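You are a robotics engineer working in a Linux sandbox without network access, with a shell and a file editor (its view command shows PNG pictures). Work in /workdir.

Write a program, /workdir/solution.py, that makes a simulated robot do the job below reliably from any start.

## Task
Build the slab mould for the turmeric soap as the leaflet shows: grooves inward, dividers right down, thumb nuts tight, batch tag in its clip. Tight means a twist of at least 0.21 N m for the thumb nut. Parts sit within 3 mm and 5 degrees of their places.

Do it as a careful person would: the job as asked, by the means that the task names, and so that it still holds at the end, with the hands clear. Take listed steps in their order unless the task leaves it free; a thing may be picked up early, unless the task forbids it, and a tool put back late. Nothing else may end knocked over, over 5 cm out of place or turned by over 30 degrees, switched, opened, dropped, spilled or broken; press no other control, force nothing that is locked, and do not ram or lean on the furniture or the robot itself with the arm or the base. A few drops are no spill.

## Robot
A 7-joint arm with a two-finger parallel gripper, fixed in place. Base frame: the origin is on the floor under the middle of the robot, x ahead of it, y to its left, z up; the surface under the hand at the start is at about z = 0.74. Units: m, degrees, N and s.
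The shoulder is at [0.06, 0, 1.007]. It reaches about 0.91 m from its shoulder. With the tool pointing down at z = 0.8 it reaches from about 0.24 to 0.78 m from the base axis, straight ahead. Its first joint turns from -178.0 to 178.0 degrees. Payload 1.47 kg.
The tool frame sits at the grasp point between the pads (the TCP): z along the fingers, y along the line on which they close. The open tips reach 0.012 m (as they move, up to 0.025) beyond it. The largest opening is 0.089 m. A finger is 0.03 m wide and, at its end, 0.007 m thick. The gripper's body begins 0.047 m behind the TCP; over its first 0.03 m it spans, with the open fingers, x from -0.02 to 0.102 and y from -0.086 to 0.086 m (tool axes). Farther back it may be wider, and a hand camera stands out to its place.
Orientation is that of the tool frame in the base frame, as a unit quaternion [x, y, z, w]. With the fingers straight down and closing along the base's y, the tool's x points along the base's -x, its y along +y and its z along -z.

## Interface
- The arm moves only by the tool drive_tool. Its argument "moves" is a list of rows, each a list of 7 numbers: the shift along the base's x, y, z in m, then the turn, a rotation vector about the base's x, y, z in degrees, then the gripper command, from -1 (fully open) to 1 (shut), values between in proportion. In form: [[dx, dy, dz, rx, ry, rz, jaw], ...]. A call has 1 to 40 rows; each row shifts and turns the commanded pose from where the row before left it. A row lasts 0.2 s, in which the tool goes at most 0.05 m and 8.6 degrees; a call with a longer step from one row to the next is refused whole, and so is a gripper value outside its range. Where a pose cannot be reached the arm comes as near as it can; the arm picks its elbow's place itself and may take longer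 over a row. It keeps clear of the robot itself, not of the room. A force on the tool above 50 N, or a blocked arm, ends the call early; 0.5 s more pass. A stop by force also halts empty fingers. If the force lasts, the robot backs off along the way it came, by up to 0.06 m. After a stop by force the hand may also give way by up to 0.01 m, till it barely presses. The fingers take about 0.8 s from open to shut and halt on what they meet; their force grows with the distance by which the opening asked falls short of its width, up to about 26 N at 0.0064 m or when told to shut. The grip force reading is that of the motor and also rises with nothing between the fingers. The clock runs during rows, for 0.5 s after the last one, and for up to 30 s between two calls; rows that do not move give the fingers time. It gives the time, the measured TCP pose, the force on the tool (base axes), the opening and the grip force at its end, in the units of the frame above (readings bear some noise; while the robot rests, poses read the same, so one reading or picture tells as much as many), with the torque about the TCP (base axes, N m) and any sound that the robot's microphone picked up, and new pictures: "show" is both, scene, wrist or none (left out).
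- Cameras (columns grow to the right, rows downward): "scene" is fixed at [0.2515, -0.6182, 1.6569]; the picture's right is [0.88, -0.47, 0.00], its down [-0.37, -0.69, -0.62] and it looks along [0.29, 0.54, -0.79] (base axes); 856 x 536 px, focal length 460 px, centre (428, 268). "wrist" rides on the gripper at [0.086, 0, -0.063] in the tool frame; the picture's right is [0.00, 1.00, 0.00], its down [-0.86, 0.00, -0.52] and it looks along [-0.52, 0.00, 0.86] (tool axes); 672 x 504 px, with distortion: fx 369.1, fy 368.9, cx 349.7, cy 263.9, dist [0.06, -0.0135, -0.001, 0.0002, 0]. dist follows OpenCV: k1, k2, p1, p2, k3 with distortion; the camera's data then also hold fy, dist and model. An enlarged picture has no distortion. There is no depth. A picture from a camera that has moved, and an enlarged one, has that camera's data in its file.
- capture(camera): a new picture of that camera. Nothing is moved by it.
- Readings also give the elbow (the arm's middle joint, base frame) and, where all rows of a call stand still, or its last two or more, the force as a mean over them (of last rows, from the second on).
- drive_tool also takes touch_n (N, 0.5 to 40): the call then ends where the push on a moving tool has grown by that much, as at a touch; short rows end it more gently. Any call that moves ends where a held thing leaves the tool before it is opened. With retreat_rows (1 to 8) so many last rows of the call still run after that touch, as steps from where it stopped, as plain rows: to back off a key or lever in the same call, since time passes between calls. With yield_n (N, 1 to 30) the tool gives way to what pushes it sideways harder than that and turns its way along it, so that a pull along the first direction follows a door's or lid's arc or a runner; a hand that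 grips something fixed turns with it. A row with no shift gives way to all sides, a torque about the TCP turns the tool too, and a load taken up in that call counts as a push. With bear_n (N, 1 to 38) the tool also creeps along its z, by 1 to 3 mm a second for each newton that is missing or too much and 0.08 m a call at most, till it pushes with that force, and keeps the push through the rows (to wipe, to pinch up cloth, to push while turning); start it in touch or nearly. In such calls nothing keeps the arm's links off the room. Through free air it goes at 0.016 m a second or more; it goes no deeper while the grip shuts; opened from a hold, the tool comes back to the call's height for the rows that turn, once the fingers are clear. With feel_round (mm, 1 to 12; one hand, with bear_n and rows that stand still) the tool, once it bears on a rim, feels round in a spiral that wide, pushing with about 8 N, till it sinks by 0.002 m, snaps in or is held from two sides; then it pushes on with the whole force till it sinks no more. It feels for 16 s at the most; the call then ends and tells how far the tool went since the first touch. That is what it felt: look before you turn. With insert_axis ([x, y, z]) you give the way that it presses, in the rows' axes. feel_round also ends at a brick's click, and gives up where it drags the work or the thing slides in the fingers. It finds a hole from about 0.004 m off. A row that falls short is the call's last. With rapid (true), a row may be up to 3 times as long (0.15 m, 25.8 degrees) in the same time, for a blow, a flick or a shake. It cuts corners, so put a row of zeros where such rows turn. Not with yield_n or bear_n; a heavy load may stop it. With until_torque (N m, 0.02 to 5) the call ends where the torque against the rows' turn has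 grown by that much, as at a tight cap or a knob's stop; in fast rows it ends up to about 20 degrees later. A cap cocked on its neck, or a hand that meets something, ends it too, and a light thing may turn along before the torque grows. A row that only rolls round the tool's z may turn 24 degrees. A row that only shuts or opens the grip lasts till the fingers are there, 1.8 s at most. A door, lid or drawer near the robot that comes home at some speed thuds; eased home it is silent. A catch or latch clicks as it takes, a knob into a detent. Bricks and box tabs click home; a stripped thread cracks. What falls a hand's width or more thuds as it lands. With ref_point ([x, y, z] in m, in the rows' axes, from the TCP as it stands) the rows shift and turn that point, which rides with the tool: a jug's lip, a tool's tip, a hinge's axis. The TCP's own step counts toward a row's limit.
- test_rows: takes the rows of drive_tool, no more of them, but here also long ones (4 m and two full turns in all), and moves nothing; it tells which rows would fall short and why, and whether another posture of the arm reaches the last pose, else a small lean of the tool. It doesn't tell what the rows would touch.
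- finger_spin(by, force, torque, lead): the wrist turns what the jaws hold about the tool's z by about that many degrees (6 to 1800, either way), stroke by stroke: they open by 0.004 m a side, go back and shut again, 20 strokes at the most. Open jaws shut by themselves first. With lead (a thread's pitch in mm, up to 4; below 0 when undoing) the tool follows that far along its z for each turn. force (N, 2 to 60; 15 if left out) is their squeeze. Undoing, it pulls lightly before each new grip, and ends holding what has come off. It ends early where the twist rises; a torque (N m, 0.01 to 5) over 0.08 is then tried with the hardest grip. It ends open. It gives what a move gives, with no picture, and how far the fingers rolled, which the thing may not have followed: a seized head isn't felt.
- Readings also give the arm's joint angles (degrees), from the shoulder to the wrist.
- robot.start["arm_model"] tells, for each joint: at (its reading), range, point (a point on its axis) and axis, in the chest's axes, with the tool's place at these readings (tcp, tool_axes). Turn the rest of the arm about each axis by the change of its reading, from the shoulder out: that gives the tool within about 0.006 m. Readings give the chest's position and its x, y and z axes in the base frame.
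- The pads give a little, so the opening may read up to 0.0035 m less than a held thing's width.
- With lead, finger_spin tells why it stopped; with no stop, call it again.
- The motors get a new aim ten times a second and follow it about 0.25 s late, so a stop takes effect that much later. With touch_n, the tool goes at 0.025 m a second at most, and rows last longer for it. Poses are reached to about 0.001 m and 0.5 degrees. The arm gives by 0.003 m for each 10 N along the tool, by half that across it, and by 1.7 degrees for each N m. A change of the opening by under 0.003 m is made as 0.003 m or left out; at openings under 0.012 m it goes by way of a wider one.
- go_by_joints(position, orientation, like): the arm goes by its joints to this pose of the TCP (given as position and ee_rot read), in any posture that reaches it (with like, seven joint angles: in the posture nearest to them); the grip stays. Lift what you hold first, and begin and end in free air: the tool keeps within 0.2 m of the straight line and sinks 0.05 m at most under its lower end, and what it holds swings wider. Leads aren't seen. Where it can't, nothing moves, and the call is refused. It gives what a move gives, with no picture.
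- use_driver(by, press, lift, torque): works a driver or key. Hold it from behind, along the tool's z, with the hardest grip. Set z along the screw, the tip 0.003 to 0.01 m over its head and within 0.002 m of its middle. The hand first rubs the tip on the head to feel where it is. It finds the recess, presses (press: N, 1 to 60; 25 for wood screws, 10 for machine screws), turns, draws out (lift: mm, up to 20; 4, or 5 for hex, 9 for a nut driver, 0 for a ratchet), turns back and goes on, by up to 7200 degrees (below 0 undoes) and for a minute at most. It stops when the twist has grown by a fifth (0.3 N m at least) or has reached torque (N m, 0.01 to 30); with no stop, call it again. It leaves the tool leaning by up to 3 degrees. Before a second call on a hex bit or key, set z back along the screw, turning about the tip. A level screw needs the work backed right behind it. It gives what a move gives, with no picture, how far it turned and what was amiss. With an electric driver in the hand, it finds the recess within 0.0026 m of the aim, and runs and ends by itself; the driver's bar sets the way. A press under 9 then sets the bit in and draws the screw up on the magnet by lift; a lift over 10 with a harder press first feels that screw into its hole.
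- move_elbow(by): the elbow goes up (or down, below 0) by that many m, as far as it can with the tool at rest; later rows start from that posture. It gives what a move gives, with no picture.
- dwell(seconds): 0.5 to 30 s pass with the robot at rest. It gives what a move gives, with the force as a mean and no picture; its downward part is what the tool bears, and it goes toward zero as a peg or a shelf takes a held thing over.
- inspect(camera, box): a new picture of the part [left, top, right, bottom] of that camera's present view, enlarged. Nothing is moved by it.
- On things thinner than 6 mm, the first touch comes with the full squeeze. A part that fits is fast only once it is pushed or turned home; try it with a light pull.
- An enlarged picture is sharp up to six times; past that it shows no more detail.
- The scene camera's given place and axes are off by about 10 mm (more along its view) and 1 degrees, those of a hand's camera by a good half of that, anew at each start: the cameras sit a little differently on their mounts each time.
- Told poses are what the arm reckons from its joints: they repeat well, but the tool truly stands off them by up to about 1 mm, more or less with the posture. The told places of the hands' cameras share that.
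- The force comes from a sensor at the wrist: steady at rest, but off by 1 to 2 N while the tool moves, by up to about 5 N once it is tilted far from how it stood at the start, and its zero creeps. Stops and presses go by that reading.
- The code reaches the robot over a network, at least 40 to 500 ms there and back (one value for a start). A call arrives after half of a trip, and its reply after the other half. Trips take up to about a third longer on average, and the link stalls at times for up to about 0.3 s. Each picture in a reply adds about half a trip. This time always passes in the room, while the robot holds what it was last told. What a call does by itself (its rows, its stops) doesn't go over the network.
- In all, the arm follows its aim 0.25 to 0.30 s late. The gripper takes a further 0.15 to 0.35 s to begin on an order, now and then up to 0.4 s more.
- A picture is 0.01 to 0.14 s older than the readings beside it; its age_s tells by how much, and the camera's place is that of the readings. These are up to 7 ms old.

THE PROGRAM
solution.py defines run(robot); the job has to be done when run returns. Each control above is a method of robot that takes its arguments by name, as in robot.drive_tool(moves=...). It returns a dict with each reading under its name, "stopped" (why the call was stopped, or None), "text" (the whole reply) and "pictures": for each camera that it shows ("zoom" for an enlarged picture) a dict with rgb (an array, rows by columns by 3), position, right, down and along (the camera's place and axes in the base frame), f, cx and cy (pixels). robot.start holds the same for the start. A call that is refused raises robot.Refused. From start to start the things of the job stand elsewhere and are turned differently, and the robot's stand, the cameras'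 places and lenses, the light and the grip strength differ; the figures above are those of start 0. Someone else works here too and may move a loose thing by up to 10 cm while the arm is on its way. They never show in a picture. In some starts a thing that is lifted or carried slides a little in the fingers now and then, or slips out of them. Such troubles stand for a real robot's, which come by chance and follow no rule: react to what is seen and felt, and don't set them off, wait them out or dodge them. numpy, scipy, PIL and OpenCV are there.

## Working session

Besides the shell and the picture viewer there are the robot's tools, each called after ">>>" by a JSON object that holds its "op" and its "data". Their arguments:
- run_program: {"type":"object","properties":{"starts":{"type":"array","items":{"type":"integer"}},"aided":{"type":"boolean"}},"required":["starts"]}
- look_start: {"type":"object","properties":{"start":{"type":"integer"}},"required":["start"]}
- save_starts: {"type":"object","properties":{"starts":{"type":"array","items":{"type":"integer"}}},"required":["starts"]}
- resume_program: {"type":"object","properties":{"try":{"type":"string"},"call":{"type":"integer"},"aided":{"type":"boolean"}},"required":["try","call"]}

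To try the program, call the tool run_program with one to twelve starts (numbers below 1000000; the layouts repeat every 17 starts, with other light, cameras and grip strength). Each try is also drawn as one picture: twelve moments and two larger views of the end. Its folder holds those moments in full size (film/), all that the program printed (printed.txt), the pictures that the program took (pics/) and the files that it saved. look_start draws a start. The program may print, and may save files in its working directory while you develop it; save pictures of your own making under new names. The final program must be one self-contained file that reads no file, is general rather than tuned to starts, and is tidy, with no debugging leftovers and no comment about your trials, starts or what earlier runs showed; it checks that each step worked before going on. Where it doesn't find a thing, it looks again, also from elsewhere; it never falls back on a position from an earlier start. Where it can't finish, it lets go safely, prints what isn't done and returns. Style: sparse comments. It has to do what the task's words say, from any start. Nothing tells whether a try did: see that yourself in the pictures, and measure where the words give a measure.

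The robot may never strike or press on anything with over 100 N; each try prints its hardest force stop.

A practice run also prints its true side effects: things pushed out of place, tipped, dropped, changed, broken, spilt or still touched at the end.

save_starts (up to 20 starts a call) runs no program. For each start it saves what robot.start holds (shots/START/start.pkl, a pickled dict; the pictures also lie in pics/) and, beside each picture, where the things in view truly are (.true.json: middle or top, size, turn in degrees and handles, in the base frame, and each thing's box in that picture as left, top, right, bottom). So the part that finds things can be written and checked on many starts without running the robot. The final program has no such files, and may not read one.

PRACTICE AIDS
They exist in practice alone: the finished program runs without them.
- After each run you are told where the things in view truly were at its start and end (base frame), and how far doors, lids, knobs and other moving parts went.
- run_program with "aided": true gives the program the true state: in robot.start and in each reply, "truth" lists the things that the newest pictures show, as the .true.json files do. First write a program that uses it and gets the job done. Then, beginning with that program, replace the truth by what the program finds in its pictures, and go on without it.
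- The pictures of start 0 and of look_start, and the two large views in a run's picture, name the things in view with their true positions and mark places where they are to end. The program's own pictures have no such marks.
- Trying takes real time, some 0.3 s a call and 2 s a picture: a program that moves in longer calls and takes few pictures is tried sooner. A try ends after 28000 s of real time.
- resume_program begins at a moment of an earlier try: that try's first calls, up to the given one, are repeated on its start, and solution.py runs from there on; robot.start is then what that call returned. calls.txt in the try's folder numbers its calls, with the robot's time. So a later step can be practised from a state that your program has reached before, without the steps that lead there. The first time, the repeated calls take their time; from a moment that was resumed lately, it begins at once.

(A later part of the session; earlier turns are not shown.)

```bash
cd /workdir; cat src/h_build.py
```

```text
    def study(self, p, height=0.22):
        """Three close pictures of a spot."""
        spot = apply(inv(self.site), p)
        return [self.peer(spot + [x, y, height], spot - 0.02 * EY, yaw, self.site) for x, y, yaw in CLOSE]

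    def examine(self, kind, T):
        """Measures a loose part that is at about T from close by, and lists it."""
        part = measure(kind, [T], self.study(T[:3, 3]), self.parts)
        log('   examined %.2f' % part.support, mm(inv(T) @ part.T), part.T[2, :3] * 100)  # dev
        if part.support < CREDIBLE:
            self.lost_at = T[:3, 3]
            raise Surprise(f"the {kind} is not where it was thought to be")
        part.examined = True
        self.loose.append(part)

    def locate(self, part):
        """Checks from above that a part is still where it was, and corrects its place."""
        view = self.look()
        before = part.T  # dev
        group = [Part("frame", pose(part.p, rot(EZ, heading(part.T[:3, 0])))), part]
        if part.shape.half[0] > 0.05:
            search(group, [view], self.parts, {1: 0.006, 5: 0.03})
            search(group, [view], self.parts, {0: 0.006, 2: 0.003})
        else:
            search(group, [view], self.parts, {0: 0.006, 1: 0.006})
        support, _ = refine(group, [view], self.parts, [3, 3, 0.3, 0.05, 0.05, 2])
        log('   locate %.2f' % support, mm(inv(before) @ part.T))  # dev
        if support < 0.65 * part.support:
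            raise Surprise(f"the {part.kind} has moved")

    def pads(self):
        """The level frame about whose y the held part can swing."""
        across = self.arm.T[:3, 1]
        along = unit(np.cross(across, EZ))
        return pose(apply(self.arm.T, 0.01 * EZ), np.array([along, across, np.cross(along, across)]).T)

    def measure_hold(self, view, play=0.7, slides=SLIDES):
        """Finds how the held part sits in the fingers, where it may slide or swing; play is its doubt along itself, in mm."""
        part, pads, along = self.held, self.pads(), {0: 2 * play * MM}
        tries = [(0, 0, []), (0, 0, [along]), *product(slides, [0], [[{2: 0.005}, along]])]
        # The picture does not tell the tilt of a nut, or of a divider, which is seen edge on.
        if "divider" not in part.kind and "nut" not in part.kind:
            tries += product(slides, (0, 5, -5, 10, -10, 15, -15), [[{2: 0.005, 4: 3 * DEG}, along]])
        fits, counts = [], []
        for slide, swing, searches in tries:
            group = [Part("frame", pads), Part(part.kind, part.T)]
            nudge(group, [0, 0, -slide, 0, swing * DEG, 0])
            for spans in searches:
                search(group, [view], self.parts, spans)
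            free = [k for spans in searches for k in spans]
            spread = np.array([0.7, 0.3, 0.4, 0.1, 0.2, 10 if part.kind == "thumb nut" else 0.2])
            spread[free] = np.array([play, 0, 3, 0, 1.5])[free]
            support, count = refine(group, [view], self.parts, spread)
            counts.append(count + 1)
            cost = 0.025 * len(free) + np.abs(untwist(inv(pads) @ group[0].T)) @ [5, 0, 0.7, 0, 0.6, 0]
            fits.append(((support - 0.5) * min(1, count / counts[0]) - cost, group[1].T))
        log('   in hand', np.array([fit[0] + 0.5 for fit in fits[:6]]) * 100, '%.2f' % (max(f[0] for f in fits) + 0.5), mm(inv(pads) @ max(fits, key=lambda f: f[0])[1] @ inv(part.T) @ pads))  # dev
        part.T = max(fits, key=lambda fit: fit[0])[1]
        self.grip.G = inv(part.T) @ self.arm.T

    # ------------------------------------------------------------ planning

    def is_clear(self, T, opening, part):
        """Whether the hand at T keeps clear of the table or board, the room and all parts but this one."""
        boxes, floor = hand_boxes(opening), np.clip(lowest(part.T, part.shape.boxes), TABLE, TRAY)
        near = [other for other in self.parts if other is not part and norm(other.p - T[:3, 3]) < 0.4]
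        return lowest(T, boxes) > floor - 0.003 and all(
            gap(T, boxes, other.T, other.shape.hull) > 0.0015 for other in near + self.room)

    def can_work(self, part, T, path, opening, lift):
        """Whether the hand can follow the path of a grip on the part at T, coming along its fingers, and rise by lift."""
        arm, poses = self.arm, [T @ G for G in path]
        start = poses[0]
        return (start[2, 2] < -0.3 and all(arm.reaches(P) for P in (*poses, shifted(poses[-1], lift * EZ)))
                and gap(start, hand_boxes(opening), T, part.shape.boxes) > 0.001
                and self.is_clear(start, opening, part) and self.is_clear(start @ pose(-0.035 * EZ), opening, part)
                and (abs(start[2, 1]) < 0.1 and start[2, 2] < -0.68 or arm.posture(start)[1] < 0.002))

    def choose(self, part, grips, goals, lift):
        """The easiest grip with which the part can be taken and brought to one of the goals, and that goal's number."""
        arm, able, options = self.arm, {}, []
        for grip in grips:
            start = part.T @ grip.path[0]
            failures = sum(max(0, 1 - apart(start, T) / 0.06) for T in self.failed)
            if arm.reaches(start) and failures < 1.2:
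                for k, (cost, T) in enumerate(goals):
                    swivel = max(abs(arm.swivel(start)), abs(arm.swivel(T @ grip.G)))
                    options.append((grip.cost + 3 * failures + cost + swivel, k, grip))
        for _, k, grip in sorted(options, key=lambda option: option[0]):
            if grip not in able:
                able[grip] = self.can_work(part, part.T, grip.path, grip.opening, min(lift, 0.03))
            if able[grip] and self.can_work(part, goals[k][1], [grip.G], grip.width + 0.008, lift):
                return grip, k
        return None

    def plan(self, part):
        """A grip and a place for a part that can be put in as it stands or lies."""
        kind, leaning = part.kind, abs(part.T[2, 1]) > 0.3 and part.kind not in ("clamp bar", "thumb nut")
        if kind == "thumb nut" and part.T[2, 2] < 0.99:
            return None
        places = self.placings(kind)
        goals = [(cost, self.base.T @ place) for cost, place in places]
        for _ in range(1 + (leaning and "wall" in kind)):
            grips = (lever_grips(part) if leaning else []) + (self.standing_grips(part) if abs(part.T[2, 1]) < 0.85 else [])
            choice = self.choose(part, grips, goals, ENTRY[kind] + 0.03)
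            if choice:
                return choice[0], places[choice[1]][1]
            if leaning and "wall" in kind:
                part.T = part.T @ END_OVER_END
        return None

    def standing_grips(self, part):
        racked = any(other.kind == "rack" and apart(other.T, part.T) < 0.005 for other in self.room)
        return top_grips(part) + (leaning_grips(part) if "wall" in part.kind and not racked else [])

    # ------------------------------------------------------------ taking and setting down

    def pick(self, part, grip, lift=0.03):
        arm = self.arm
        arm.jaw, start = jaw_for(grip.opening), part.T @ grip.path[0]
        earlier_failures, self.failed = self.failed, self.failed + [start, start @ HALF_TURN]
        self.travel(start @ pose(-0.02 * EZ))
        self.locate(part)
        path = [part.T @ G for G in grip.path]
        near = arm.within_reach(path[0] @ pose(-0.04 * EZ))
        arm.move(self.raised(near))
        short = self.creep(near, step=0.02) or self.creep(path[0], step=0.01)
        if short > 0.008:
            self.withdraw()
            raise Surprise("the fingers met something")
        if not short and lowest(path[0], hand_boxes(grip.width)) < lowest(part.T, part.shape.hull) + 0.001 and len(path) == 1:
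            short = self.creep(shifted(path[0], -0.003 * EZ), touch=3, step=0.002)
        if short:
            arm.move(shifted(arm.T, (tip_reach(grip.width) - tip_reach(grip.opening) + 0.0004) * EZ))
        arm.grip(0)
        for T in path[1:]:
            arm.move(T, step=0.002, rest=3)
        log('   gripped %.1f short %.1f' % (arm.opening * 1e3, short * 1e3))  # dev
        if abs(arm.opening - grip.width + 0.001) > min(0.004, 0.6 * grip.width):
            arm.grip(grip.opening)
            self.withdraw()
            raise Surprise(f"the fingers missed the {part.kind}")
        astray = untwist(inv(arm.T) @ path[-1])
        grip.G = grip.G @ inv(twist(astray * [1, 0, 1, 0, 1, 0]))
        self.loose.remove(part)
        self.held, self.grip, self.taken_at = part, grip, part.T
        self.measure_hold(self.look(), 2, () if apart(grip.path[-1], grip.G) < 0.008 else (0, 0.006, -0.006))
        if lift and self.creep(shifted(arm.aim, lift * EZ), touch=12, step=0.01):
            self.release()
            raise Surprise(f"the {part.kind} is caught")
        self.failed = earlier_failures

    def set_down(self, goal, fall=np.eye(4)):
        """Lowers the held part onto whatever is under the goal, lets go, and measures it where it has fallen."""
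        kind, arm = self.held.kind, self.arm
        self.travel(shifted(goal @ self.grip.G, 0.03 * EZ))
        self.creep(arm.within_reach(shifted(goal @ self.grip.G, 0.025 * EZ)), step=0.02)
        self.creep(shifted(goal @ self.grip.G, -0.012 * EZ), touch=4, step=0.003)
        sunk = min(0, (arm.T @ inv(self.grip.G))[2, 3] - goal[2, 3])
        self.release()
        self.examine(kind, shifted(goal, sunk * EZ) @ fall)

    # ------------------------------------------------------------ parts that cannot be put in as they are

    def clearances(self, part, T):
        return np.array([gap(T, part.shape.hull, other.T, other.shape.hull)
                         for other in self.parts + self.room if other is not part])

    def is_vacant(self, part, T):
        return self.clearances(part, T)[1:].min() > 0.003

    def shelf_goals(self, part):
        """The best places to lay a plate flat so that a finger gets under its top edge."""
        goals, levers = [], sorted(lever_grips(part), key=lambda grip: grip.cost)
        for shelf in shelves(part, self.mould):
            T = self.base.T @ shelf
            off_studs = gap(T, part.shape.hull, self.base.T, self.base.shape.hull[1:])
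            if off_studs > 0.008 and self.is_vacant(part, shifted(T, 0.012 * EZ)):
                grip = next((grip for grip in levers if self.can_work(part, T, grip.path, grip.opening + 0.002, 0.03)), None)
                if grip:
                    goals.append((grip.cost + 3 * norm(shelf[:2, 3]), T))
        log('   shelves', len(goals))  # dev
        return sorted(goals, key=lambda goal: goal[0])[:24]

    def nut_transfers(self, part):
        """Ways to set a nut down in an emptied rack: upright, or else on its side so that it can be righted next."""
        racks_at = [rack.p * [1, 1, 0] + TRAY * EZ for rack in self.room
                    if rack.kind == "rack" and rack.shape.hull[1, 0, 0] > 0]
        stations = [(2 * abs(norm(p[:2]) - 0.58) + 8 * max(0, 0.33 - norm(p - self.base.p)), pose(p, rot(EZ, yaw * DEG)))
                    for p in racks_at if all(norm(p - other.p) > 0.06 for other in self.loose if other is not part)
                    for yaw in range(0, 360, 45)]
        lean, lobes = np.cross(part.T[:3, 2], EZ), [rot(EZ, heading(part.T[:3, 0]) + k * np.pi / 4) @ EX for k in range(8)]
        hinges = [unit(lean)] if norm(lean) > 0.12 else sorted(lobes, key=lambda lobe: abs(lobe @ part.p))
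        ways = [nut_turn(part, hinge, 0, stations) for hinge in hinges if part.T[2, 2] > -0.2]
        if part.T[2, 2] < 0.5:
            laid = [Part(part.kind, T @ pose(0.013 * EZ, rot(EY, -np.pi / 2))) for _, T in stations]
            halfway = [station for station, nut in zip(stations, laid)
                       if self.first_transfer(nut, [nut_turn(nut, nut.T[:3, 1], 0, stations)])]
            ways += [nut_turn(part, hinge, np.pi / 2, halfway) for hinge in hinges]
        return ways

    def transfers(self, part):
        """Ways to a better posture or place, the best first: each is grips, goals, and how the part falls when let go."""
        kind, flatness, still = part.kind, abs(part.T[2, 1]), np.eye(4)
        if kind == "thumb nut":
            return self.nut_transfers(part)
        if kind == "clamp bar":
            side = np.sign(part.T[2, 1])
            turn = pose(R=rot(EX, -side * np.pi / 2))
            plate = Part(kind, part.T @ turn, Shape((208, 12, 34)))
            tip = turn @ tipped(plate, -45 * side, side) @ inv(turn)
            goals = [(0, self.base.T @ pose(0.056 * EZ, rot(EZ, k * np.pi / 2)) @ tip) for k in range(4)]
            return [([grip.turned(turn) for grip in edge_grips(plate)], goals, inv(tip))]
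        flat = self.shelf_goals(part) if flatness > 0.7 or "wall" not in kind else []
        if "wall" in kind:
            middle = self.base.T @ pose(part.shape.half[2] * EZ)
            goals = [(0, middle), (0, middle @ HALF_TURN)] * bool(self.is_vacant(part, middle))
            ways = [(self.standing_grips(part) * bool(flatness < 0.85) + edge_grips(part), goals, still)]
        else:
            turn = upright_frame(part)
            up = np.sign((part.T @ turn)[2, 1])
            tip = turn @ tipped(part, 45 * up, -up) @ turn
            ways = [(edge_grips(part), [(cost, T @ tip) for cost, T in flat], inv(tip))]
        if flatness > 0.7:
            ways.insert(int(flatness < 0.9), (flat_grips(part), flat, still))
        return ways

    def first_transfer(self, part, ways):
        for grips, goals, fall in ways:
            choice = self.choose(part, grips, goals, 0.03)
            if choice:
                return choice[0], goals[choice[1]][1], fall
        return None

    def finger_on(self, part, step):
        """A pose at which the shut fingertips rest on a part, and from which they can make this step."""
        top = (part.shape.half / np.maximum(np.abs(part.T[2, :3]), 1e-6)).min()
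        lead = part.T[:3, 0] * (part.T[:3, 0] @ unit(step)) * part.shape.half[0]
        for ahead, pitch, yaw in product((0, 0.4, 0.8), (0, 15, 30, 45, 55), (0, 45, -45, 90, -90)):
            R = hand(heading(part.p - self.arm.shoulder) + yaw * DEG, pitch * DEG)
            T = pose(part.p + top * EZ + ahead * lead + R @ [0.015 * np.sign(pitch), 0, -tip_reach(0)], R)
            way = T, shifted(T, step / 2), shifted(T, step)
            if all(self.arm.reaches(P) and self.is_clear(P, 0.005, part) for P in way):
                return T
        return None

    def drags(self, part):
        """The free ways to slide a part, the shortest first: each is a step and the pose of the fingers."""
        least = np.minimum(self.clearances(part, part.T) - 0.002, 0.003)
        bounds = np.minimum(apply(inv(self.site), part.p)[:2] - 0.008, BENCH_CORNER)
        for length, turn in product((0.03, 0.06, 0.1, 0.14, 0.17), (0, 180, 90, -90, 45, -45, 135, -135)):
            step = rot(EZ, heading(part.T[:3, 0]) + turn * DEG) @ EX * length
            free = all((self.clearances(part, shifted(part.T, share * step)) > least).all() for share in (0.25, 0.5, 0.75, 1))
< truncated lines 255-358 >
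... reply["wrist_force"])
        foot = apply(tool @ inv(self.grip.G), -self.held.shape.half[2] * EZ) - tool[:3, 3]
        return np.array([force[2], (reply["ft_torque"] - np.cross(foot, force)) @ tool[:3, 1]])

    def rub(self, radius, torque):
        """Rubs the held part round on what it bears on; an end that bears on a wall stands out farther than was thought."""
        arm, pads, share = self.arm, self.pads(), np.arange(1, 13) / 12
        drift = -0.0012 * EZ
        if abs(torque) > 0.12 and self.held.kind in GUIDED:
            drift = np.sign(torque) * (radius - 0.0012) * EX
            self.grip.G = self.grip.G @ pose(arm.T[:3, :3].T @ pads[:3, :3] @ drift)
        eight = np.sin(2 * np.pi * np.outer(share, [1, 2, 0])) * radius + np.outer(share, drift)
        poses = [shifted(arm.aim, pads[:3, :3] @ step) for step in eight]
        arm.drive(poses + poses[-1:] * 4)

    def enter(self, goal):
        """Feels the held part into the first millimetres of its guides."""
        entry, free, radii = ENTRY[self.held.kind], self.load(), [0.0012, 0.002, 0.0028, 0.0028]
        if not self.lower(goal, entry + np.array([0.011, 0.005, -0.003])):
            return False
        for _ in range(12):
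            force, torque = self.load() - free
            log('   load %.1f %.2f' % (force, torque))  # dev
            if force > 4 or force > 1 and abs(torque) > 0.12:
                if not radii:
                    break
                self.rub(radii.pop(0), torque)
            elif force > 2.5 or self.height_left(goal) > entry - 0.005 or self.height_left(goal, look=True) > entry - 0.003:
                self.arm.shift(-0.003 * EZ, step=0.0015, rest=4)
            else:
                return True
            self.check_hold()
        return False

    def height_left(self, goal, look=False):
        """How far the held part is above its seat; after a look, its higher end."""
        if look:
            self.measure_hold(self.look())
        ends = self.held.shape.half * [[-1, 0, 0], [1, 0, 0]] * look
        left = (apply(self.arm.T @ inv(self.grip.G), ends) - apply(goal, ends))[:, 2].max()
        log('   left %.1f' % (left * 1e3))  # dev
        return left

    def interlock(self, goal):
        """Pecks round with the held cross divider until its slots and those of the long dividers take each other."""
        arm = self.arm
        self.creep(shifted(goal @ self.grip.G, (SLOT_THROAT + 0.006) * EZ), touch=6)
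        free = self.load()
        for peck in range(14):
            spot = goal @ pose(rot(EZ, 2.4 * peck) @ EX * np.sqrt(peck) * [0.00055, 0.00035, 0]) @ self.grip.G
            arm.move(pose([*spot[:2, 3], arm.aim[2, 3]], spot[:3, :3]), rest=1)
            stop = self.creep(shifted(spot, (SLOT_THROAT - 0.003) * EZ), touch=4, step=0.001)
            force, torque = self.load() - free
            log('   peck %.1f %.2f' % (force, torque), mm(inv(goal) @ arm.T @ inv(self.grip.G))[:3])  # dev
            if not stop and force < 2 and abs(torque) < 0.06:
                return True
            arm.shift((arm.T[2, 3] + 0.0012 - arm.aim[2, 3]) * EZ, rest=1)
            if peck % 4 == 2:
                arm.move(*[shifted(arm.aim, goal[:3, 0] * s) for s in (0.0028, -0.0028, 0)], step=0.001)
                self.measure_hold(self.look())
        return False

    def sink(self, goal):
        """Pushes the held part down to its seat, levelling and shaking it where it sticks."""
        arm = self.arm
        # A firm push would make the tag spring aslant as it is let go.
        push, step = (3, 0.001) if self.held.kind == "batch tag" else (8, 0.005)
        for attempt in range(4):
            T = arm.T @ inv(self.grip.G)
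            tilt = np.clip(rotvec(goal[:3, :3] @ T[:3, :3].T) @ goal[:3, 1], -0.1, 0.1)
            if abs(tilt) > 0.7 * DEG:
                arm.move(about(T[:3, 3], rot(goal[:3, 1], tilt)) @ arm.aim, turn=DEG)
            self.creep(shifted(arm.aim, ((goal @ self.grip.G)[2, 3] - 0.012 - arm.aim[2, 3]) * EZ), push, step)
            if self.height_left(goal) < 0.0015 or self.height_left(goal, look=True) < 0.002:
                return True
            shakes = np.array([(0, 1), (0, -1), (0, 0), (1, 0), (-1, 0), (0, 0)]) * 0.0006 * (attempt + 2)
            arm.drive([shifted(arm.aim, goal[:3, :2] @ shake) for shake in np.repeat(shakes, 2, axis=0)])
        return self.height_left(goal) < min(0.02, ENTRY[self.held.kind] / 2)

    def onto_stud(self, goal):
        """Lowers the held nut until it rests on the start of the thread."""
        arm = self.arm
        if not self.lower(goal, (0.022, 0.015, 0.0), touch=6):
            return False
        if self.height_left(goal) > THREAD:
            arm.drive([arm.aim] * 3, bear_n=8, feel_round=3)
            log('   felt', arm.reply['text'][arm.reply['text'].rfind(']]') + 2:])  # dev
            arm.aim = arm.T
            self.check_hold()
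        return any(0.002 < self.height_left(goal, look) < THREAD for look in (False, True))

    def spin(self, by, torque):
        """Turns the nut between the fingers; tells whether its twist rose to the torque asked for."""
        arm = self.arm
        arm.reply = self.robot.finger_spin(by=by, lead=1.0, torque=torque)
        arm.aim, arm.jaw = arm.T, jaw_for(0.038)
        log('   spin', arm.reply['text'][arm.reply['text'].rfind(']]') + 2:].replace('\n', '; '), 'z %.1f' % (arm.T[2, 3] * 1e3))  # dev
        return "rose to the torque" in (arm.reply["stopped"] or "")

    def tighten(self, goal):
        """Runs the held nut down its stud until it is twice found tight; asks for less where the fingers slip round it."""
        arm, tight = self.arm, 0
        arm.shift((arm.T[2, 3] - arm.aim[2, 3] - 0.001) * EZ)
        self.held = None
        seat = goal[2, 3] + 0.0085 - 0.012 + tip_reach(0.028)
        for torque in TORQUES:
            tight += self.spin(90 if tight else 1800, torque)
            if tight == 2 or "nothing" in (arm.reply["stopped"] or ""):
                break
            self.creep(pose([*goal[:2, 3], seat], hand(heading(arm.aim[:3, 0]))), step=0.002)
        arm.grip(0.042)
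        arm.shift(0.06 * EZ, step=0.015)
        arm.unwind()
        if tight < 2:
            self.lost_at = goal[:3, 3]
            raise Surprise("the nut did not come tight")

    def square_up(self, goal):
        """Presses the held divider onto a wall that runs its way, which levels it in the fingers and tells its height."""
        arm, grip = self.arm, self.grip
        for wall in self.mould:
            top = pose(wall.p + 0.05 * EZ, goal[:3, :3])
            parallel = "wall" in wall.kind and abs(wall.T[:3, 0] @ goal[:3, 0]) > 0.5
            if parallel and self.can_work(self.held, top, [grip.G], grip.width + 0.004, 0.04):
                self.travel(shifted(top @ grip.G, 0.04 * EZ))
                self.creep(shifted(top @ grip.G, 0.035 * EZ), step=0.02)
                if self.creep(shifted(top @ grip.G, -0.02 * EZ), touch=9, step=0.003):
                    grip.G = shifted(grip.G, self.height_left(top) * EZ)
                arm.shift(0.03 * EZ, step=0.01)
                return

    def put_in(self, place):
        """Puts the held part into its place and returns its pose there; puts it back if it will not go in."""
        part, arm = self.held, self.arm
        for attempt in range(5):
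            goal = self.hover(place, 0.7 + min(attempt, 2))
            if part.kind == "thumb nut" and self.onto_stud(goal):
                self.tighten(goal)
                return goal
            entered = part.kind != "thumb nut" and self.enter(goal)
            if entered and (part.kind != "cross divider" or self.interlock(goal)) and self.sink(goal):
                self.release()
                return goal
            log('   BACK OUT')  # dev
            rise = (goal @ self.grip.G)[2, 3] + ENTRY[part.kind] + 0.03 - arm.aim[2, 3]
            if self.creep(shifted(arm.aim, max(rise, 0.02) * EZ), touch=20):
                self.release()
                raise Surprise(f"the {part.kind} is stuck")
            if "divider" in part.kind:
                self.square_up(goal)
        self.set_down(self.taken_at)
        raise Surprise(f"the {part.kind} does not go in")

    # ------------------------------------------------------------ checking

    def misfit(self, part, views):
        """The part as the views show it, or None if they show it in its place."""
        others = [other for other in self.parts if other is not part]
        trial, nut = Part(part.kind, part.T), part.kind == "thumb nut"
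        if nut:
            match_lobes(trial, views, others)
        trial.support, _ = refine([trial], views, others, [1, 1, 2, 0.5, 0.5, 10 if nut else 0.5])
        log('   check %.2f' % trial.support, mm(inv(self.base.T @ part.place) @ trial.T))  # dev
        if trial.support < 0.75:
            starts = [shifted(part.T, z * EZ) for z in (0, 0.008, 0.018, 0.03)]
            starts += [part.T @ tipped(part, angle, 0) for angle in (6, -6)]
            trial = best_fit(part.kind, [trial.T] + starts, views, others, 0.6)
            log('   recheck %.2f' % trial.support, mm(inv(self.base.T @ part.place) @ trial.T))  # dev
        if trial.support > 0.55 and self.offset(trial, part.place) < FIT:
            part.T = shifted(trial.T, (part.p[2] - trial.p[2]) * EZ) if nut else part.T
            return None
        return trial

    def offset(self, part, place):
        """How far the ends of a part's top are beside or above where they belong."""
        marks = part.shape.half * [[-1, 0, 1], [1, 0, 1]] * [part.kind != "thumb nut", 1, 1]
        return norm(np.maximum(apply(part.T, marks) - apply(self.base.T @ place, marks), [-1, -1, 0]), axis=1).max()

    def confirm(self, part):
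        """Checks from above and aslant that a part is in its place, and measures where all others now stand."""
        self.mould.append(part)
        top, views = apply(part.place, part.shape.half[2] * EZ), [self.overview()]
        for side in (1, -1) if part.kind == "batch tag" else (1 if top[0] >= 0 else -1,):
            views.append(self.peer(top + [-0.08 * side, 0.08, 0.2], top + [0.025 * side, -0.025, 0], 45 * side))
        for other in self.mould[2:-1]:
            refine([other], views[:1], self.parts, [1, 1, 0, 0, 0, 10 if "nut" in other.kind else 0.4])
        for view in views:
            register(view, self.mould[:-1], self.loose + [part])
        astray = self.misfit(part, views)
        if astray is None:
            refine([part], views, self.parts, [1, 1, 0, 0, 0, 10 if "nut" in part.kind else 0.4])
            return
        log('   NOT IN PLACE')  # dev
        self.mould.remove(part)
        if astray.support < 0.62:
            self.lost_at = part.p
            raise Surprise(f"the {part.kind} is not in its place")
        self.loose.append(astray)

    # ------------------------------------------------------------ the whole job

    def adopt(self, part):
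        """Tells whether a loose part has come to sit in a free place; if so it counts as put in, a nut once tightened."""
        nut = part.kind == "thumb nut"
        place = min((place for _, place in self.placings(part.kind)), key=lambda place: apart(self.base.T @ place, part.T))
        goal = self.base.T @ place
        if nut and norm((part.p - goal[:3, 3])[:2]) < 0.004 and part.T[2, 2] > 0.97 and part.p[2] > goal[2, 3] - 0.004:
            choice = self.choose(part, top_grips(part), [(0, goal)], 0.02)
            if not choice:
                return False
            self.pick(part, choice[0], lift=0)
            self.lower(goal, (0.0,), touch=6)
            self.tighten(goal)
        elif self.offset(part, place) < FIT and apart(goal, part.T) < 0.01:
            self.loose.remove(part)
        else:
            return False
        log('# adopted', part.kind)  # dev
        part.T, part.place = self.target(part.kind, place), place
        self.confirm(part)
        return True

    def is_in_the_way(self, part):
        """Whether a loose part lies on the mould, or on another loose part."""
        space = self.base.shape.hull[:1] * [1, 1, 0] + [[0, 0, 0], [0, 0, 0.1]]
        below = [other for other in self.loose if other.p[2] < part.p[2]]
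        return (gap(self.base.T, space, part.T, part.shape.hull) < 0
                or any(gap(part.T, part.shape.hull, other.T, other.shape.hull) < 0.001 for other in below))

    def add(self, kind):
        """Puts in one part of this kind, or gets one ready for it."""
        for part in [part for part in self.loose if part.kind == kind and not part.examined]:
            if part.support < SURE or part.T[2, 2] < 0.98:
                self.loose.remove(part)
                self.examine(kind, part.T)
        parts = [part for part in self.loose if part.kind == kind]
        if not parts:
            raise Surprise(f"no {kind} is in sight")
        if any(self.adopt(part) for part in parts):
            return
        for group in ([part for part in parts if self.is_in_the_way(part)], parts):
            plans = [(part, *plan) for part in group for plan in [self.plan(part)] if plan]
            if plans:
                part, grip, place = max(plans, key=lambda plan: abs(plan[1].G[0, 2]) - norm(plan[0].p - self.base.p) / 10)
                log('#', kind, apply(inv(self.site), part.p) * 1e3, part.T[2, :3] * 100, 'cost %.2f' % grip.cost, 'G', mm(grip.G)[:3], 'z', grip.G[:3, 2] * 100, '%.0fs' % self.arm.reply['time_s'])  # dev
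                self.pick(part, grip)
                part.T, part.place = self.put_in(place), place
                return self.confirm(part)
            if group: log('# rearrange', kind, [(apply(inv(self.site), part.p) * 1e3, part.T[2, :3] * 100) for part in group])  # dev
            if any(self.rearrange(part, group is parts) for part in group):
                return
        raise Surprise(f"there is no way to take the {kind}")

    def build(self):
        self.survey("long wall", self.begin())
        for kind in PLACES:
            setbacks = 0
            for _ in range(len(PLACES[kind]) + 20):
                if not self.free_places(kind):
                    break
                try:
                    self.add(kind)
                except Surprise as surprise:
                    log('SURPRISE', surprise)  # dev
                    setbacks += 1
                    if setbacks > 8:
                        raise Trouble(str(surprise)) from None
                    self.survey(kind)
            if self.free_places(kind):
                raise Trouble(f"a {kind} does not stay in its place")

    def stand_clear(self):
        """Sets down anything still held, and lifts the hand clear."""
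        arm = self.arm
        if self.held:
            arm.move(pose([*arm.aim[:2, 3], TABLE], arm.aim[:3, :3]), step=0.005, touch_n=4)
            self.release()
        arm.move(self.raised(shifted(arm.aim, 0.03 * EZ)))
```

```bash
cd /workdir; sed -n 248,362p src/h_build.py; cat dev/t44.py; cat dev/t43.py | head -60
```

```text
    def drags(self, part):
        """The free ways to slide a part, the shortest first: each is a step and the pose of the fingers."""
        least = np.minimum(self.clearances(part, part.T) - 0.002, 0.003)
        bounds = np.minimum(apply(inv(self.site), part.p)[:2] - 0.008, BENCH_CORNER)
        for length, turn in product((0.03, 0.06, 0.1, 0.14, 0.17), (0, 180, 90, -90, 45, -45, 135, -135)):
            step = rot(EZ, heading(part.T[:3, 0]) + turn * DEG) @ EX * length
            free = all((self.clearances(part, shifted(part.T, share * step)) > least).all() for share in (0.25, 0.5, 0.75, 1))
            T = self.finger_on(part, step) if free and (apply(inv(self.site), part.p + step)[:2] > bounds).all() else None
            if T is not None:
                yield step, T

    def drag(self, part, ways, last_resort):
        """Slides a part under the fingertips to where it can be taken; as a last resort, to where it has most room."""
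        arm, start, options = self.arm, part.T, []
        for step, T in self.drags(part):
            part.T = shifted(start, step - 0.01 * unit(step))
            helps, part.T = bool(self.plan(part) or self.first_transfer(part, ways)), start
            if helps or last_resort:
                options.append((helps + self.clearances(part, shifted(start, step)).min() + 0.05 * norm(step), step, T))
            if helps:
                break
        if not options:
            return False
        _, step, T = max(options, key=lambda option: option[0])
        log('   drag', step * 1e3, T[:3, 2] * 100)  # dev
        arm.jaw = jaw_for(0.005)
        self.travel(T)
        self.locate(part)
        self.creep(arm.within_reach(shifted(T, 0.02 * EZ)), step=0.02)
        if self.creep(shifted(T, -0.012 * EZ), touch=3, step=0.003):
            arm.move(shifted(arm.T, -0.0035 * EZ), rest=2)
            self.creep(shifted(arm.aim, step), touch=10)
        self.withdraw()
        self.loose.remove(part)
        self.examine(part.kind, shifted(start, step))
        return True

    def rearrange(self, part, last_resort):
        """Brings a part into a better posture or place; tells whether it could."""
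        ways = self.transfers(part)
        transfer = self.first_transfer(part, ways)
        if transfer is None:
            return self.drag(part, ways, last_resort)
        log('   transfer cost %.2f' % transfer[0].cost, mm(transfer[0].G), 'open %.0f' % (transfer[0].opening * 1e3), len(transfer[0].path))  # dev
        self.pick(part, transfer[0])
        self.set_down(*transfer[1:])
        return True

    # ------------------------------------------------------------ putting in

    def guides(self, kind, place):
        """The parts of the mould whose grooves or slots take a part at this place."""
        kinds = ("long wall", "short wall", "long divider") if kind in GUIDED else ()
        return [part for part in self.mould if part.kind in kinds and abs(part.place[:3, 0] @ place[:3, 0]) < 0.5]

    def target(self, kind, place):
        """Where a part belongs, given where the grooves and slots that take it truly stand."""
        goal, ends, slots = self.base.T @ place, [], []
        for guide in self.guides(kind, place):
            along = (guide.place[:3, 3] - place[:3, 3]) @ place[:3, 0]
            point = apply(inv(goal) @ guide.T @ inv(guide.place) @ place, along * EX)
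            (ends if "wall" in guide.kind else slots).append(point * [1, 1, 0])
        if len(ends) < 2:
            return goal
        first, last = sorted(ends, key=lambda point: point[0])
        middle = (first + last) / 2
        if slots:
            middle = middle + np.clip((np.mean(slots, axis=0) - middle) * [1, 0.5, 0], -0.001, 0.001)
        return goal @ pose(middle, rot(EZ, heading(last - first)))

    def hover(self, place, play):
        """Brings the held part over its place and measures both; returns the pose at which it belongs."""
        arm, kind = self.arm, self.held.kind
        self.travel(shifted(self.base.T @ place @ self.grip.G, (ENTRY[kind] + 0.018) * EZ))
        for _ in range(3):
            before = self.grip.G
            self.creep(shifted(self.base.T @ place @ before, (ENTRY[kind] + 0.018) * EZ), step=0.02)
            arm.rest()
            self.check_hold()
            view = self.look()
            self.measure_hold(view, play)
            if self.track_mould([view]) or self.track_mould([view], 0.012):
                for guide in self.guides(kind, place):
                    refine([guide], [view], self.parts + [self.held], [0.3, 0.3, 0, 0, 0, 0.15])
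            else:
                arm.move(arm.within_reach(shifted(arm.aim, 0.1 * EZ)), rest=3)
                self.check_hold()
                if not self.track_mould([self.look()], 0.015):
                    self.set_down(self.taken_at)
                    raise Surprise("the mould has moved")
            if apart(before, self.grip.G) < 0.006:
                break
            arm.shift(0.02 * EZ)
        return self.target(kind, place)

    def lower(self, goal, heights, touch=8):
        """Lowers the held part by stages, averaging out the arm's lag; tells whether it came freely to the last one."""
        arm = self.arm
        for stage, height in enumerate(heights, 1):
            arm.aim = arm.between(arm.aim, arm.T, 1 / stage)
            stop = arm.move(shifted(goal @ self.grip.G, height * EZ), step=0.003, turn=DEG, rest=4, touch_n=touch)
            log('   lower', mm(inv(shifted(goal, height * EZ)) @ arm.T @ inv(self.grip.G)))  # dev
            self.check_hold()
            if stop:
                break
        return stage == len(heights)

    def load(self):
        """The upward force on the held part, and the torque about the middle of its foot that would swing it."""
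        reply, tool = self.arm.reply, self.arm.T
        force = reply.get("mean force", reply["wrist_force"])
        foot = apply(tool @ inv(self.grip.G), -self.held.shape.half[2] * EZ) - tool[:3, 3]
        return np.array([force[2], (reply["ft_torque"] - np.cross(foot, force)) @ tool[:3, 1]])

    def rub(self, radius, torque):
"""virtual recovery from made-up resting poses: RUN..."""
from t33 import *
import time
rng=np.random.default_rng(1)
def light(run):
    f=open('/workdir/runs/'+run+'/shots.pkl','rb'); S=[]
    while True:
        try: o=pickle.load(f); o['rgb']=o['side']=None; S.append(o)
        except Exception: return S
class Done(Exception): pass
def virtual(job,part,steps=5):
    acts=[]; kind=part.kind
    def pick(p,g,lift=0.03): job.loose.remove(p); job.held=p; job.grip=g
    def examine(kind,T):
        p=Part(kind,T); p.examined=True; job.loose.append(p); job.held=None; job.mine=p
    def set_down(goal,fall=np.eye(4)): acts.append('T'); examine(kind,goal@fall)
    def put_in(place):
        acts.append('P' if job.held is job.mine else 'o')
        if job.held is job.mine: raise Done
        job.held=None; return job.base.T@place
    class A(Arm):
        T=property(lambda s:s.aim)
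        def drive(s,poses,**k): s.aim=poses[-1]
    job.arm.__class__=A; job.mine=part
    def creep(T,touch=6,step=.005):
        if touch==10: acts.append('D%.0f'%(norm((T-job.arm.aim)[:2,3])*100))
        job.arm.aim=T; return touch==3
    job.pick,job.examine,job.set_down,job.put_in,job.creep=pick,examine,set_down,put_in,creep
    job.confirm=lambda p: job.mould.append(p); job.travel=job.locate=lambda *a:None
    try:
        for _ in range(steps+3): job.add(kind)
    except Done: return ' '.join(acts)
    except Surprise: pass
    return ' '.join(acts)+' FAIL'
def rest(part,R,x,y,job,solids):
    """lowers the part, turned by R in the site's frame, onto the solids"""
    lo,hi=-.03,.2
    for z in np.arange(.14,-.025,-.002):
        T=job.site@pose([x,y,z],R)
        if lowest(T,part.shape.hull)<TABLE or any(gap(T,part.shape.hull,o.T,o.shape.hull)<0 for o in solids): break
    lo,hi=z,z+.002
    for _ in range(4):
        z=(lo+hi)/2; T=job.site@pose([x,y,z],R)
        if lowest(T,part.shape.hull)<TABLE or any(gap(T,part.shape.hull,o.T,o.shape.hull)<0 for o in solids): lo=z
        else: hi=z
    return job.site@pose([x,y,hi],R)
def settle(part,T,solids):
    """random descent of the middle without passing through anything"""
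    free=lambda T: lowest(T,part.shape.hull)>=TABLE and all(gap(T,part.shape.hull,o.T,o.shape.hull)>=0 for o in solids)
    for k in range(1500):
        s=rng.choice([1,.3,.1]); d=rng.normal(size=3)*.0012*s; d[2]=-abs(d[2])
        w=rng.normal(size=3)*s*np.array([.05,.0015/part.shape.half[0],.0015/part.shape.half[0]])
        if -d[2]<.25*norm(d[:2]): continue
        N=shifted(T,d)@twist(np.r_[0,0,0,w])
        if free(N): T=N
    return T
def trays(first):
    ps=shot_parts(first); site=ps[0].T; out=[]
    def frame(p): return pose(p.p*[1,1,0]+TABLE*EZ,rot(EZ,heading(p.T[:3,1]*np.sign(p.T[:3,1]@site[:3,0]))))
    near=lambda kind: min((p for p in ps if p.kind==kind),key=lambda p:norm(p.p-site[:3,3]))
    return [Part('tray',frame(near('cross divider')),blocks([[(-.027,-.225,0),(.24,.1,.008)]])),Part('tray',frame(near('long divider')),blocks([[(-.16,-.16,0),(.115,.16,.008)]]))]
def cases(run,kinds,n):
    S=light(run); first=next(x for x in S if len(x['parts'])>5)
    picks=[i for i,s in enumerate(S) if s['name']=='pick' and s['held'][0] in kinds]
    for i in rng.choice(picks,n):
        job=job_of(S,i); part=job.held; job.held=None; part.examined=True
        for p in job.loose: p.examined=True
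        L=inv(job.site)@part.T; s=rng.uniform(.0,.8); x,y=L[:2,3]*(1-s)+rng.normal(size=2)*.012
        R=rot(EZ,rng.normal()*.15)@L[:3,:3]@rot(EX,rng.uniform(-2,2))
        solids=[o for o in job.parts+job.room+trays(first) if gap(job.site@pose([x,y,0]),np.array([[(-.13,-.17,-.1),(.13,.17,.1)]]),o.T,o.shape.hull)<0]
        solids.sort(key=lambda o:gap(job.site@pose([x,y,0],R),part.shape.hull,o.T,o.shape.hull))
        part.T=settle(part,rest(part,R,x,y,job,solids),solids)
        if part.T[2,2]<0 and ('wall' in part.kind or 'bar' in part.kind): part.T=part.T@END_OVER_END
        yield run,i,part.kind,part.T
CACHE={}
def make(run,i,kind,T):
    if run not in CACHE: CACHE[run]=light(run)
    job=job_of(CACHE[run],i); part=job.held; job.held=None; part.T=T.copy(); job.loose.append(part)
    for p in job.loose: p.examined=True
    return job,part
if __name__=='__main__':
    if sys.argv[1]=='make':
        rng=np.random.default_rng(int(sys.argv[2]))
        C=[c for run in sys.argv[3:] for kinds,n in ((['long wall'],1),(['short wall'],2),(['long divider'],2),(['cross divider'],4),(['clamp bar'],1),(['batch tag'],1)) for c in cases(run,kinds,n)]
        pickle.dump(C,open('cases%s.pkl'%sys.argv[2],'wb'))
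    else:
        C=pickle.load(open('cases%s.pkl'%sys.argv[1],'rb'))
        for k in map(int,sys.argv[2:]) if sys.argv[2:] else range(len(C)):
            job,part=make(*C[k]); L=inv(job.site)@part.T; t=time.time(); r=virtual(job,part)
            print(sys.argv[1],k,C[k][0][9:],part.kind,np.round(L[:3,3]*1e3).astype(int),np.round(L[2,:3]*100).astype(int),'%.0f'%(heading(L[:3,0])/DEG),'|',r,'%.0fs'%(time.time()-t),flush=True)
from t33 import *
def why(job,part,T,grip,lift=.03):
    arm=job.arm; start=T@grip.path[0]; boxes=hand_boxes(grip.opening); out=[]
    if not arm.reaches(start): out.append('reach %.2f %.0f'%(arm.stretch(start),arm.swivel(start)/DEG))
    for P in (start,start@pose(-.035*EZ)):
        if lowest(P,boxes)<=np.clip(lowest(part.T, part.shape.boxes), TABLE, TRAY)-.003: out.append('floor %.1f'%(lowest(P,boxes)*1e3))
        for o in job.parts+job.room:
            if o is not part:
                g=[gap(P,boxes[k:k+1],o.T,o.shape.hull) for k in range(12)]
                if min(g)<=.0015: out.append('%s/%d %.0f'%(o.kind,np.argmin(g)%6,min(g)*1e3))
    return out
if __name__=='__main__':
    S=shots('036_start211')
    i=next(i for i,s in enumerate(S) if s['name']=='locate' and any(k=='cross divider' and pl is None and apply(inv(s['parts'][0][1]),T[:3,3])[1]<-.1 for k,T,pl in s['parts']))
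    job=job_of(S,i); part=[p for p in job.loose if p.kind=='cross divider'][0]; print(i)
    for g in flat_grips(part):
        T=inv(job.site)@part.T@g.G
        if T[1,3]<-.135: print(T[:3,3]*1e3,T[:3,0],why(job,part,part.T,g))
```

```bash
cd /workdir; cat src/g_job.py; cat dev/mk.sh; cat dev/ed.py
```

```text
# ---------------------------------------------------------------- the job

CLEAR = TABLE + 0.125
TORQUES = (0.32,) * 4 + (0.28,) * 2 + (0.24,) * 4
BENCH_CORNER = np.array([-0.53, -0.13])
THREAD = 0.008
FIT = 0.0028
SLOT_THROAT = 0.0221
SLIDES = (0.0, 0.008, 0.016, 0.024)
CLOSE = ((-0.08, -0.03, 50), (0.08, -0.03, -50), (0, 0.03, 0))
SWEEP = [((0, -0.06, 0.38), (0, -0.06, 0), 0)] + [
    ((side * x, y, z), (side * to_x, to_y, 0), side * yaw) for side in (-1, 1) for x, y, z, to_x, to_y, yaw in
    ((0.19, -0.07, 0.36, 0.30, -0.06, 0), (0.20, -0.17, 0.35, 0.20, -0.19, 0), (0.36, -0.17, 0.33, 0.36, -0.19, -35),
     (0.47, -0.07, 0.36, 0.44, -0.08, 0), (0.35, 0.03, 0.37, 0.37, 0.02, 0))]


class Job:
    def __init__(self, robot):
        self.robot, self.arm, self.lens = robot, Arm(robot), Lens()
        self.base = self.site = None
        self.mould, self.loose, self.room, self.failed = [], [], [], []
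        self.held = self.grip = self.taken_at = self.lost_at = None

    @property
    def parts(self):
        return self.mould + self.loose

    def free_places(self, kind):
        return [place for place in PLACES[kind]
                if not any(part.kind == kind and norm(part.place[:3, 3] - place[:3, 3]) < 0.01 for part in self.mould)]

    def placings(self, kind):
        """The free places with every turn in which a part may sit there, each with a cost."""
        count = 1 if "wall" in kind else 8 if kind == "thumb nut" else 2
        return [(0.6 * rank * (kind == "long wall"), place @ pose(R=rot(EZ, 2 * np.pi * k / count)))
                for rank, place in enumerate(self.free_places(kind)) for k in range(count)]

    # ------------------------------------------------------------ moving about

    def raised(self, T):
        low = lowest(T, hand_boxes(self.arm.opening))
        if self.held:
            low = min(low, lowest(T @ inv(self.grip.G), self.held.shape.hull))
        return self.arm.within_reach(shifted(T, max(0, CLEAR - low) * EZ))

    def off_furniture(self, T):
        for thing, away in zip(self.room, (-EY, EX)):
            while gap(T, hand_boxes(0.005), thing.T, thing.shape.hull) < 0.005:
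                T = shifted(T, self.site[:3, :3] @ away * 0.005)
        return T

    def travel(self, T):
        """Goes to T, or to above it, at a height that clears everything."""
        arm = self.arm
        for _ in range(3):
            start, end = self.raised(arm.aim), self.raised(T)
            way = [self.raised(P) for P in arm.line(start, end, 0.034, 7 * DEG)]
            stop = arm.move(start, *way, step=0.045, turn=8.4 * DEG, rest=2)
            self.check_hold()
            if not stop and apart(arm.T, end) < 0.006:
                arm.elbow_up()
                return self.check_hold()
            log('   travel short', mm(inv(end) @ arm.T), arm.reply['joint angles'])  # dev
            arm.aim = arm.T
            ease = np.sign(0.42 - arm.stretch(arm.aim)) * unit(arm.aim[:3, 3] * [1, 1, 0])
            arm.move(self.raised(shifted(arm.aim, 0.1 * EZ + 0.07 * ease)))
            arm.unwind()
            arm.elbow_up()
        raise (Trouble if self.held else Surprise)("the arm does not get to its place")

    def check_hold(self):
        if self.held and self.arm.opening < min(self.grip.width - 0.002, 0.8 * self.grip.width):
            log('   DROPPED', self.arm.T[:3, 3] * 1e3)  # dev
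            self.held, self.lost_at = None, self.arm.T[:3, 3]
            raise Surprise("the part slipped out")

    def creep(self, T, touch=6.0, step=0.005):
        """Moves to T until it touches something; returns how far it is left from T."""
        stop = self.arm.move(T, step=step, touch_n=touch, rest=1)
        self.check_hold()
        return norm(self.arm.T[:3, 3] - T[:3, 3]) + 1e-6 if stop else 0.0

    def release(self):
        """Takes the push off what is held, lets go and draws back."""
        arm = self.arm
        arm.shift((arm.T[2, 3] - arm.aim[2, 3]) * EZ, rest=3)
        self.held = None
        arm.grip(self.grip.width + 0.008)
        self.withdraw()

    def withdraw(self):
        self.arm.move(self.arm.within_reach(self.arm.aim @ pose(-0.055 * EZ)), step=0.015)

    # ------------------------------------------------------------ looking

    def look(self):
        picture = self.robot.inspect(camera="wrist", box=[0, 0, 672, 504])
        keep(self, picture)  # dev
        if self.held:
            self.held.T = self.arm.T @ inv(self.grip.G)
        return View(picture["pictures"]["zoom"], self.arm.T, self.arm.opening, self.lens)

    def peer(self, eye, target, yaw=0, frame=None):
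        """A picture from eye toward target, both in the base's frame, from as near as the arm gets."""
        frame = self.base.T if frame is None else frame
        eye, target = apply(frame, [eye, target])
        for _ in range(3):
            along = unit(target - eye)
            down = unit(np.cross(along, rot(EZ, yaw * DEG) @ frame[:3, 0]))
            T = pose(eye, np.array([np.cross(down, along), down, along]).T) @ inv(CAMERA)
            T = self.arm.within_reach(self.off_furniture(T), 0.04)
            eye = apply(T, CAMERA[:3, 3])
        self.arm.jaw = jaw_for(0.005)
        with suppress(Surprise):
            self.travel(T)
        self.arm.rest(2)
        return self.look()

    def search_base(self):
        views = []
        for bearing in np.radians([-35, 10, 55, 100, -80]):
            self.travel(pose(self.arm.shoulder * [1, 1, 0] + rot(EZ, bearing) @ [0.42, 0, 1.15], hand(bearing, 40 * DEG)))
            self.arm.rest(2)
            views.append(self.look())
            if len(views) >= 3:
                if self.base is None:
                    self.lens.cast = colour_cast(views)
                T = find_base(views)
                if T is not None:
                    return T
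        raise Trouble("the mould base is not to be seen")

    def begin(self):
        """Finds the base, and with its liner the true seat of the camera."""
        arm = self.arm
        arm.jaw = jaw_for(0.005)
        arm.shift(max(0, 1.1 - arm.aim[2, 3]) * EZ)
        arm.unwind()
        arm.elbow_up()
        for _ in range(3):
            self.lens.seat = np.eye(4)
            T = self.search_base()
            self.base = Part("base", T)
            views = [self.peer(eye, (0, -0.01, 0), yaw) for eye, yaw in
                     (((0.11, -0.04, 0.22), -100), ((0.1, 0.03, 0.25), -20), ((0, 0, 0.3), 0),
                      ((-0.1, 0.03, 0.25), 20), ((-0.11, -0.04, 0.22), 100))]
            for windows in ((16, 12, 10, 8), (10, 8, 6, 5), (4, 3, 2.5), (2.5, 1.5, 1, 1)):
                support = calibrate(self.lens, self.base, [], views, windows)
            log('cal %.2f' % support, 'seat', mm(self.lens.seat), 'base', mm(inv(T) @ self.base.T))  # dev
            if support > 0.8:
                self.mould = [self.base, Part("clip", self.base.T)]
                self.site, self.room, self.lens.blur = self.base.T, furniture(self.base.T), blur_of(self.base, views)
                return views
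        raise Trouble("the mould base cannot be measured")

    def track_mould(self, views, span=0.004):
        """Follows the mould by small moves; tells whether the views bear it out."""
        before = [part.T for part in self.mould]
        others = self.parts + [self.held] * bool(self.held)
        search(self.mould, views, others, {0: span, 1: span})
        if span > 0.005:
            for spans in ({0: 0.004, 5: 0.04}, {1: 0.004, 5: 0.02}, {0: 0.003, 1: 0.003}):
                search(self.mould, views, others, spans)
        support, count = refine(self.mould, views, others, [2, 2, 0.5, 0.03, 0.03, 0.5])
        log('   mould %.2f %d' % (support, count), mm(inv(before[0]) @ self.base.T))  # dev
        if support > 0.62 and count > 15:
            return True
        for part, T in zip(self.mould, before):
            part.T = T
        return False

    def overview(self):
        """A picture of the whole mould, wherever it has got to."""
        for _ in range(3):
            view = self.peer((0, -0.02, 0.29), (0, -0.045, 0))
            if self.track_mould([view]) or self.track_mould([view], 0.015):
                return view
            nudge(self.mould, untwist(inv(self.base.T) @ self.search_base()))
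        raise Trouble("the mould is not to be made out")

    def survey(self, kind, first=()):
        """Finds all loose parts anew, and looks closer until those of this kind are among them.

        With the first views of the base, the camera's seat is fitted once more to all that is found.
        """
        earlier, self.loose = self.loose, []
        wanted = {name: len(self.free_places(name)) for name in PLACES}
        views = [self.overview()] + [self.peer(*sight, frame=self.site) for sight in SWEEP]
        if first:
            earlier = find_parts(views, self.mould, wanted)
            calibrate(self.lens, self.base, earlier, first + views, (2.5, 1.5, 1.5, 1, 1))
            self.mould[1].T = self.base.T
        else:
            earlier += [Part(kind, shifted(self.base.T @ place, z * EZ))
                        for place in self.free_places(kind) for z in (0, 0.006)]
        spots = [apply(self.site, [x, y, 0]) for x in (0.33, -0.38, 0) for y in (-0.12, 0.06)]
        if self.lost_at is not None:
            spots.insert(0, np.r_[self.lost_at[:2], self.site[2, 3]])
        studied = []
        for _ in range(12):
            earlier = self.loose = find_parts(views, self.mould, wanted, earlier)
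            own = [part for part in self.loose if part.kind == kind]
            doubts = [part.p for part in own if part.support < SURE]
            if sum(part.support > SURE - 0.05 for part in own) < wanted[kind]:
                doubts += spots
            doubts = [p for p in doubts if all(norm((p - other)[:2]) > 0.05 for other in studied)]
            if not doubts:
                break
            studied.append(doubts[0])
            views += self.study(doubts[0], 0.25)
        self.lost_at = None
        if first:
            self.room += racks(self.loose)
        log('survey', ' '.join('%s%s%.0f' % (p.kind[0], p.kind.split()[1][0], p.support * 100) for p in self.loose), len(views), 'seat', mm(self.lens.seat), usage())  # dev
#!/bin/bash
# mk.sh NAME: dev build (reads its harness from dev/); mk.sh final: the tidy program
cd /workdir
if [ "$1" = final ]; then
  cat src/*.py | grep -v '# dev$' | cat -s | python -c "
import sys,re
s=sys.stdin.read()
s=re.sub(r'\n\n+(?=(def |class |# ------------------------------------------------------------+ ))','\n\n\n',s)
s=re.sub(r'(?m)^(# -{60,} .*)\n\n+',r'\1\n\n',s)
out=[];top=False
for blk in re.split(r'(\n\n+)',s):
    if blk.strip():
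        if top and re.match(r'[A-Z_]',blk): out[-1]='\n\n\n'
        last=[l for l in blk.split('\n') if l and not l[0].isspace()]
        if last: top=last[-1].startswith(('def ','class '))
    out.append(blk)
sys.stdout.write(''.join(out).rstrip()+'\n')" > solution.py
else
  cat src/*.py > solution.py
  cat dev/prelude.py dev/run_${1:-all}.py > dev/harness.py
  echo "exec(compile(open('/workdir/dev/harness.py').read(), 'harness', 'exec'))" >> solution.py
fi
python -m py_compile solution.py && echo built $(wc -l < solution.py)
def sub(path, old, new):
    path = '/workdir/src/' + path
    s = open(path).read(); assert s.count(old) == 1, (path, old, s.count(old)); open(path, 'w').write(s.replace(old, new))
def span(path, start, end, new):
    path = '/workdir/src/' + path
    s = open(path).read(); i = s.index(start); j = s.index(end, i) if end else len(s); open(path, 'w').write(s[:i] + new + s[j:])
def rep(old, new):
    import glob
    hits = [f for f in glob.glob('/workdir/src/*.py') if old in open(f).read()]
    assert len(hits) == 1, (old, hits)
    sub(hits[0].split('/')[-1], old, new)
```

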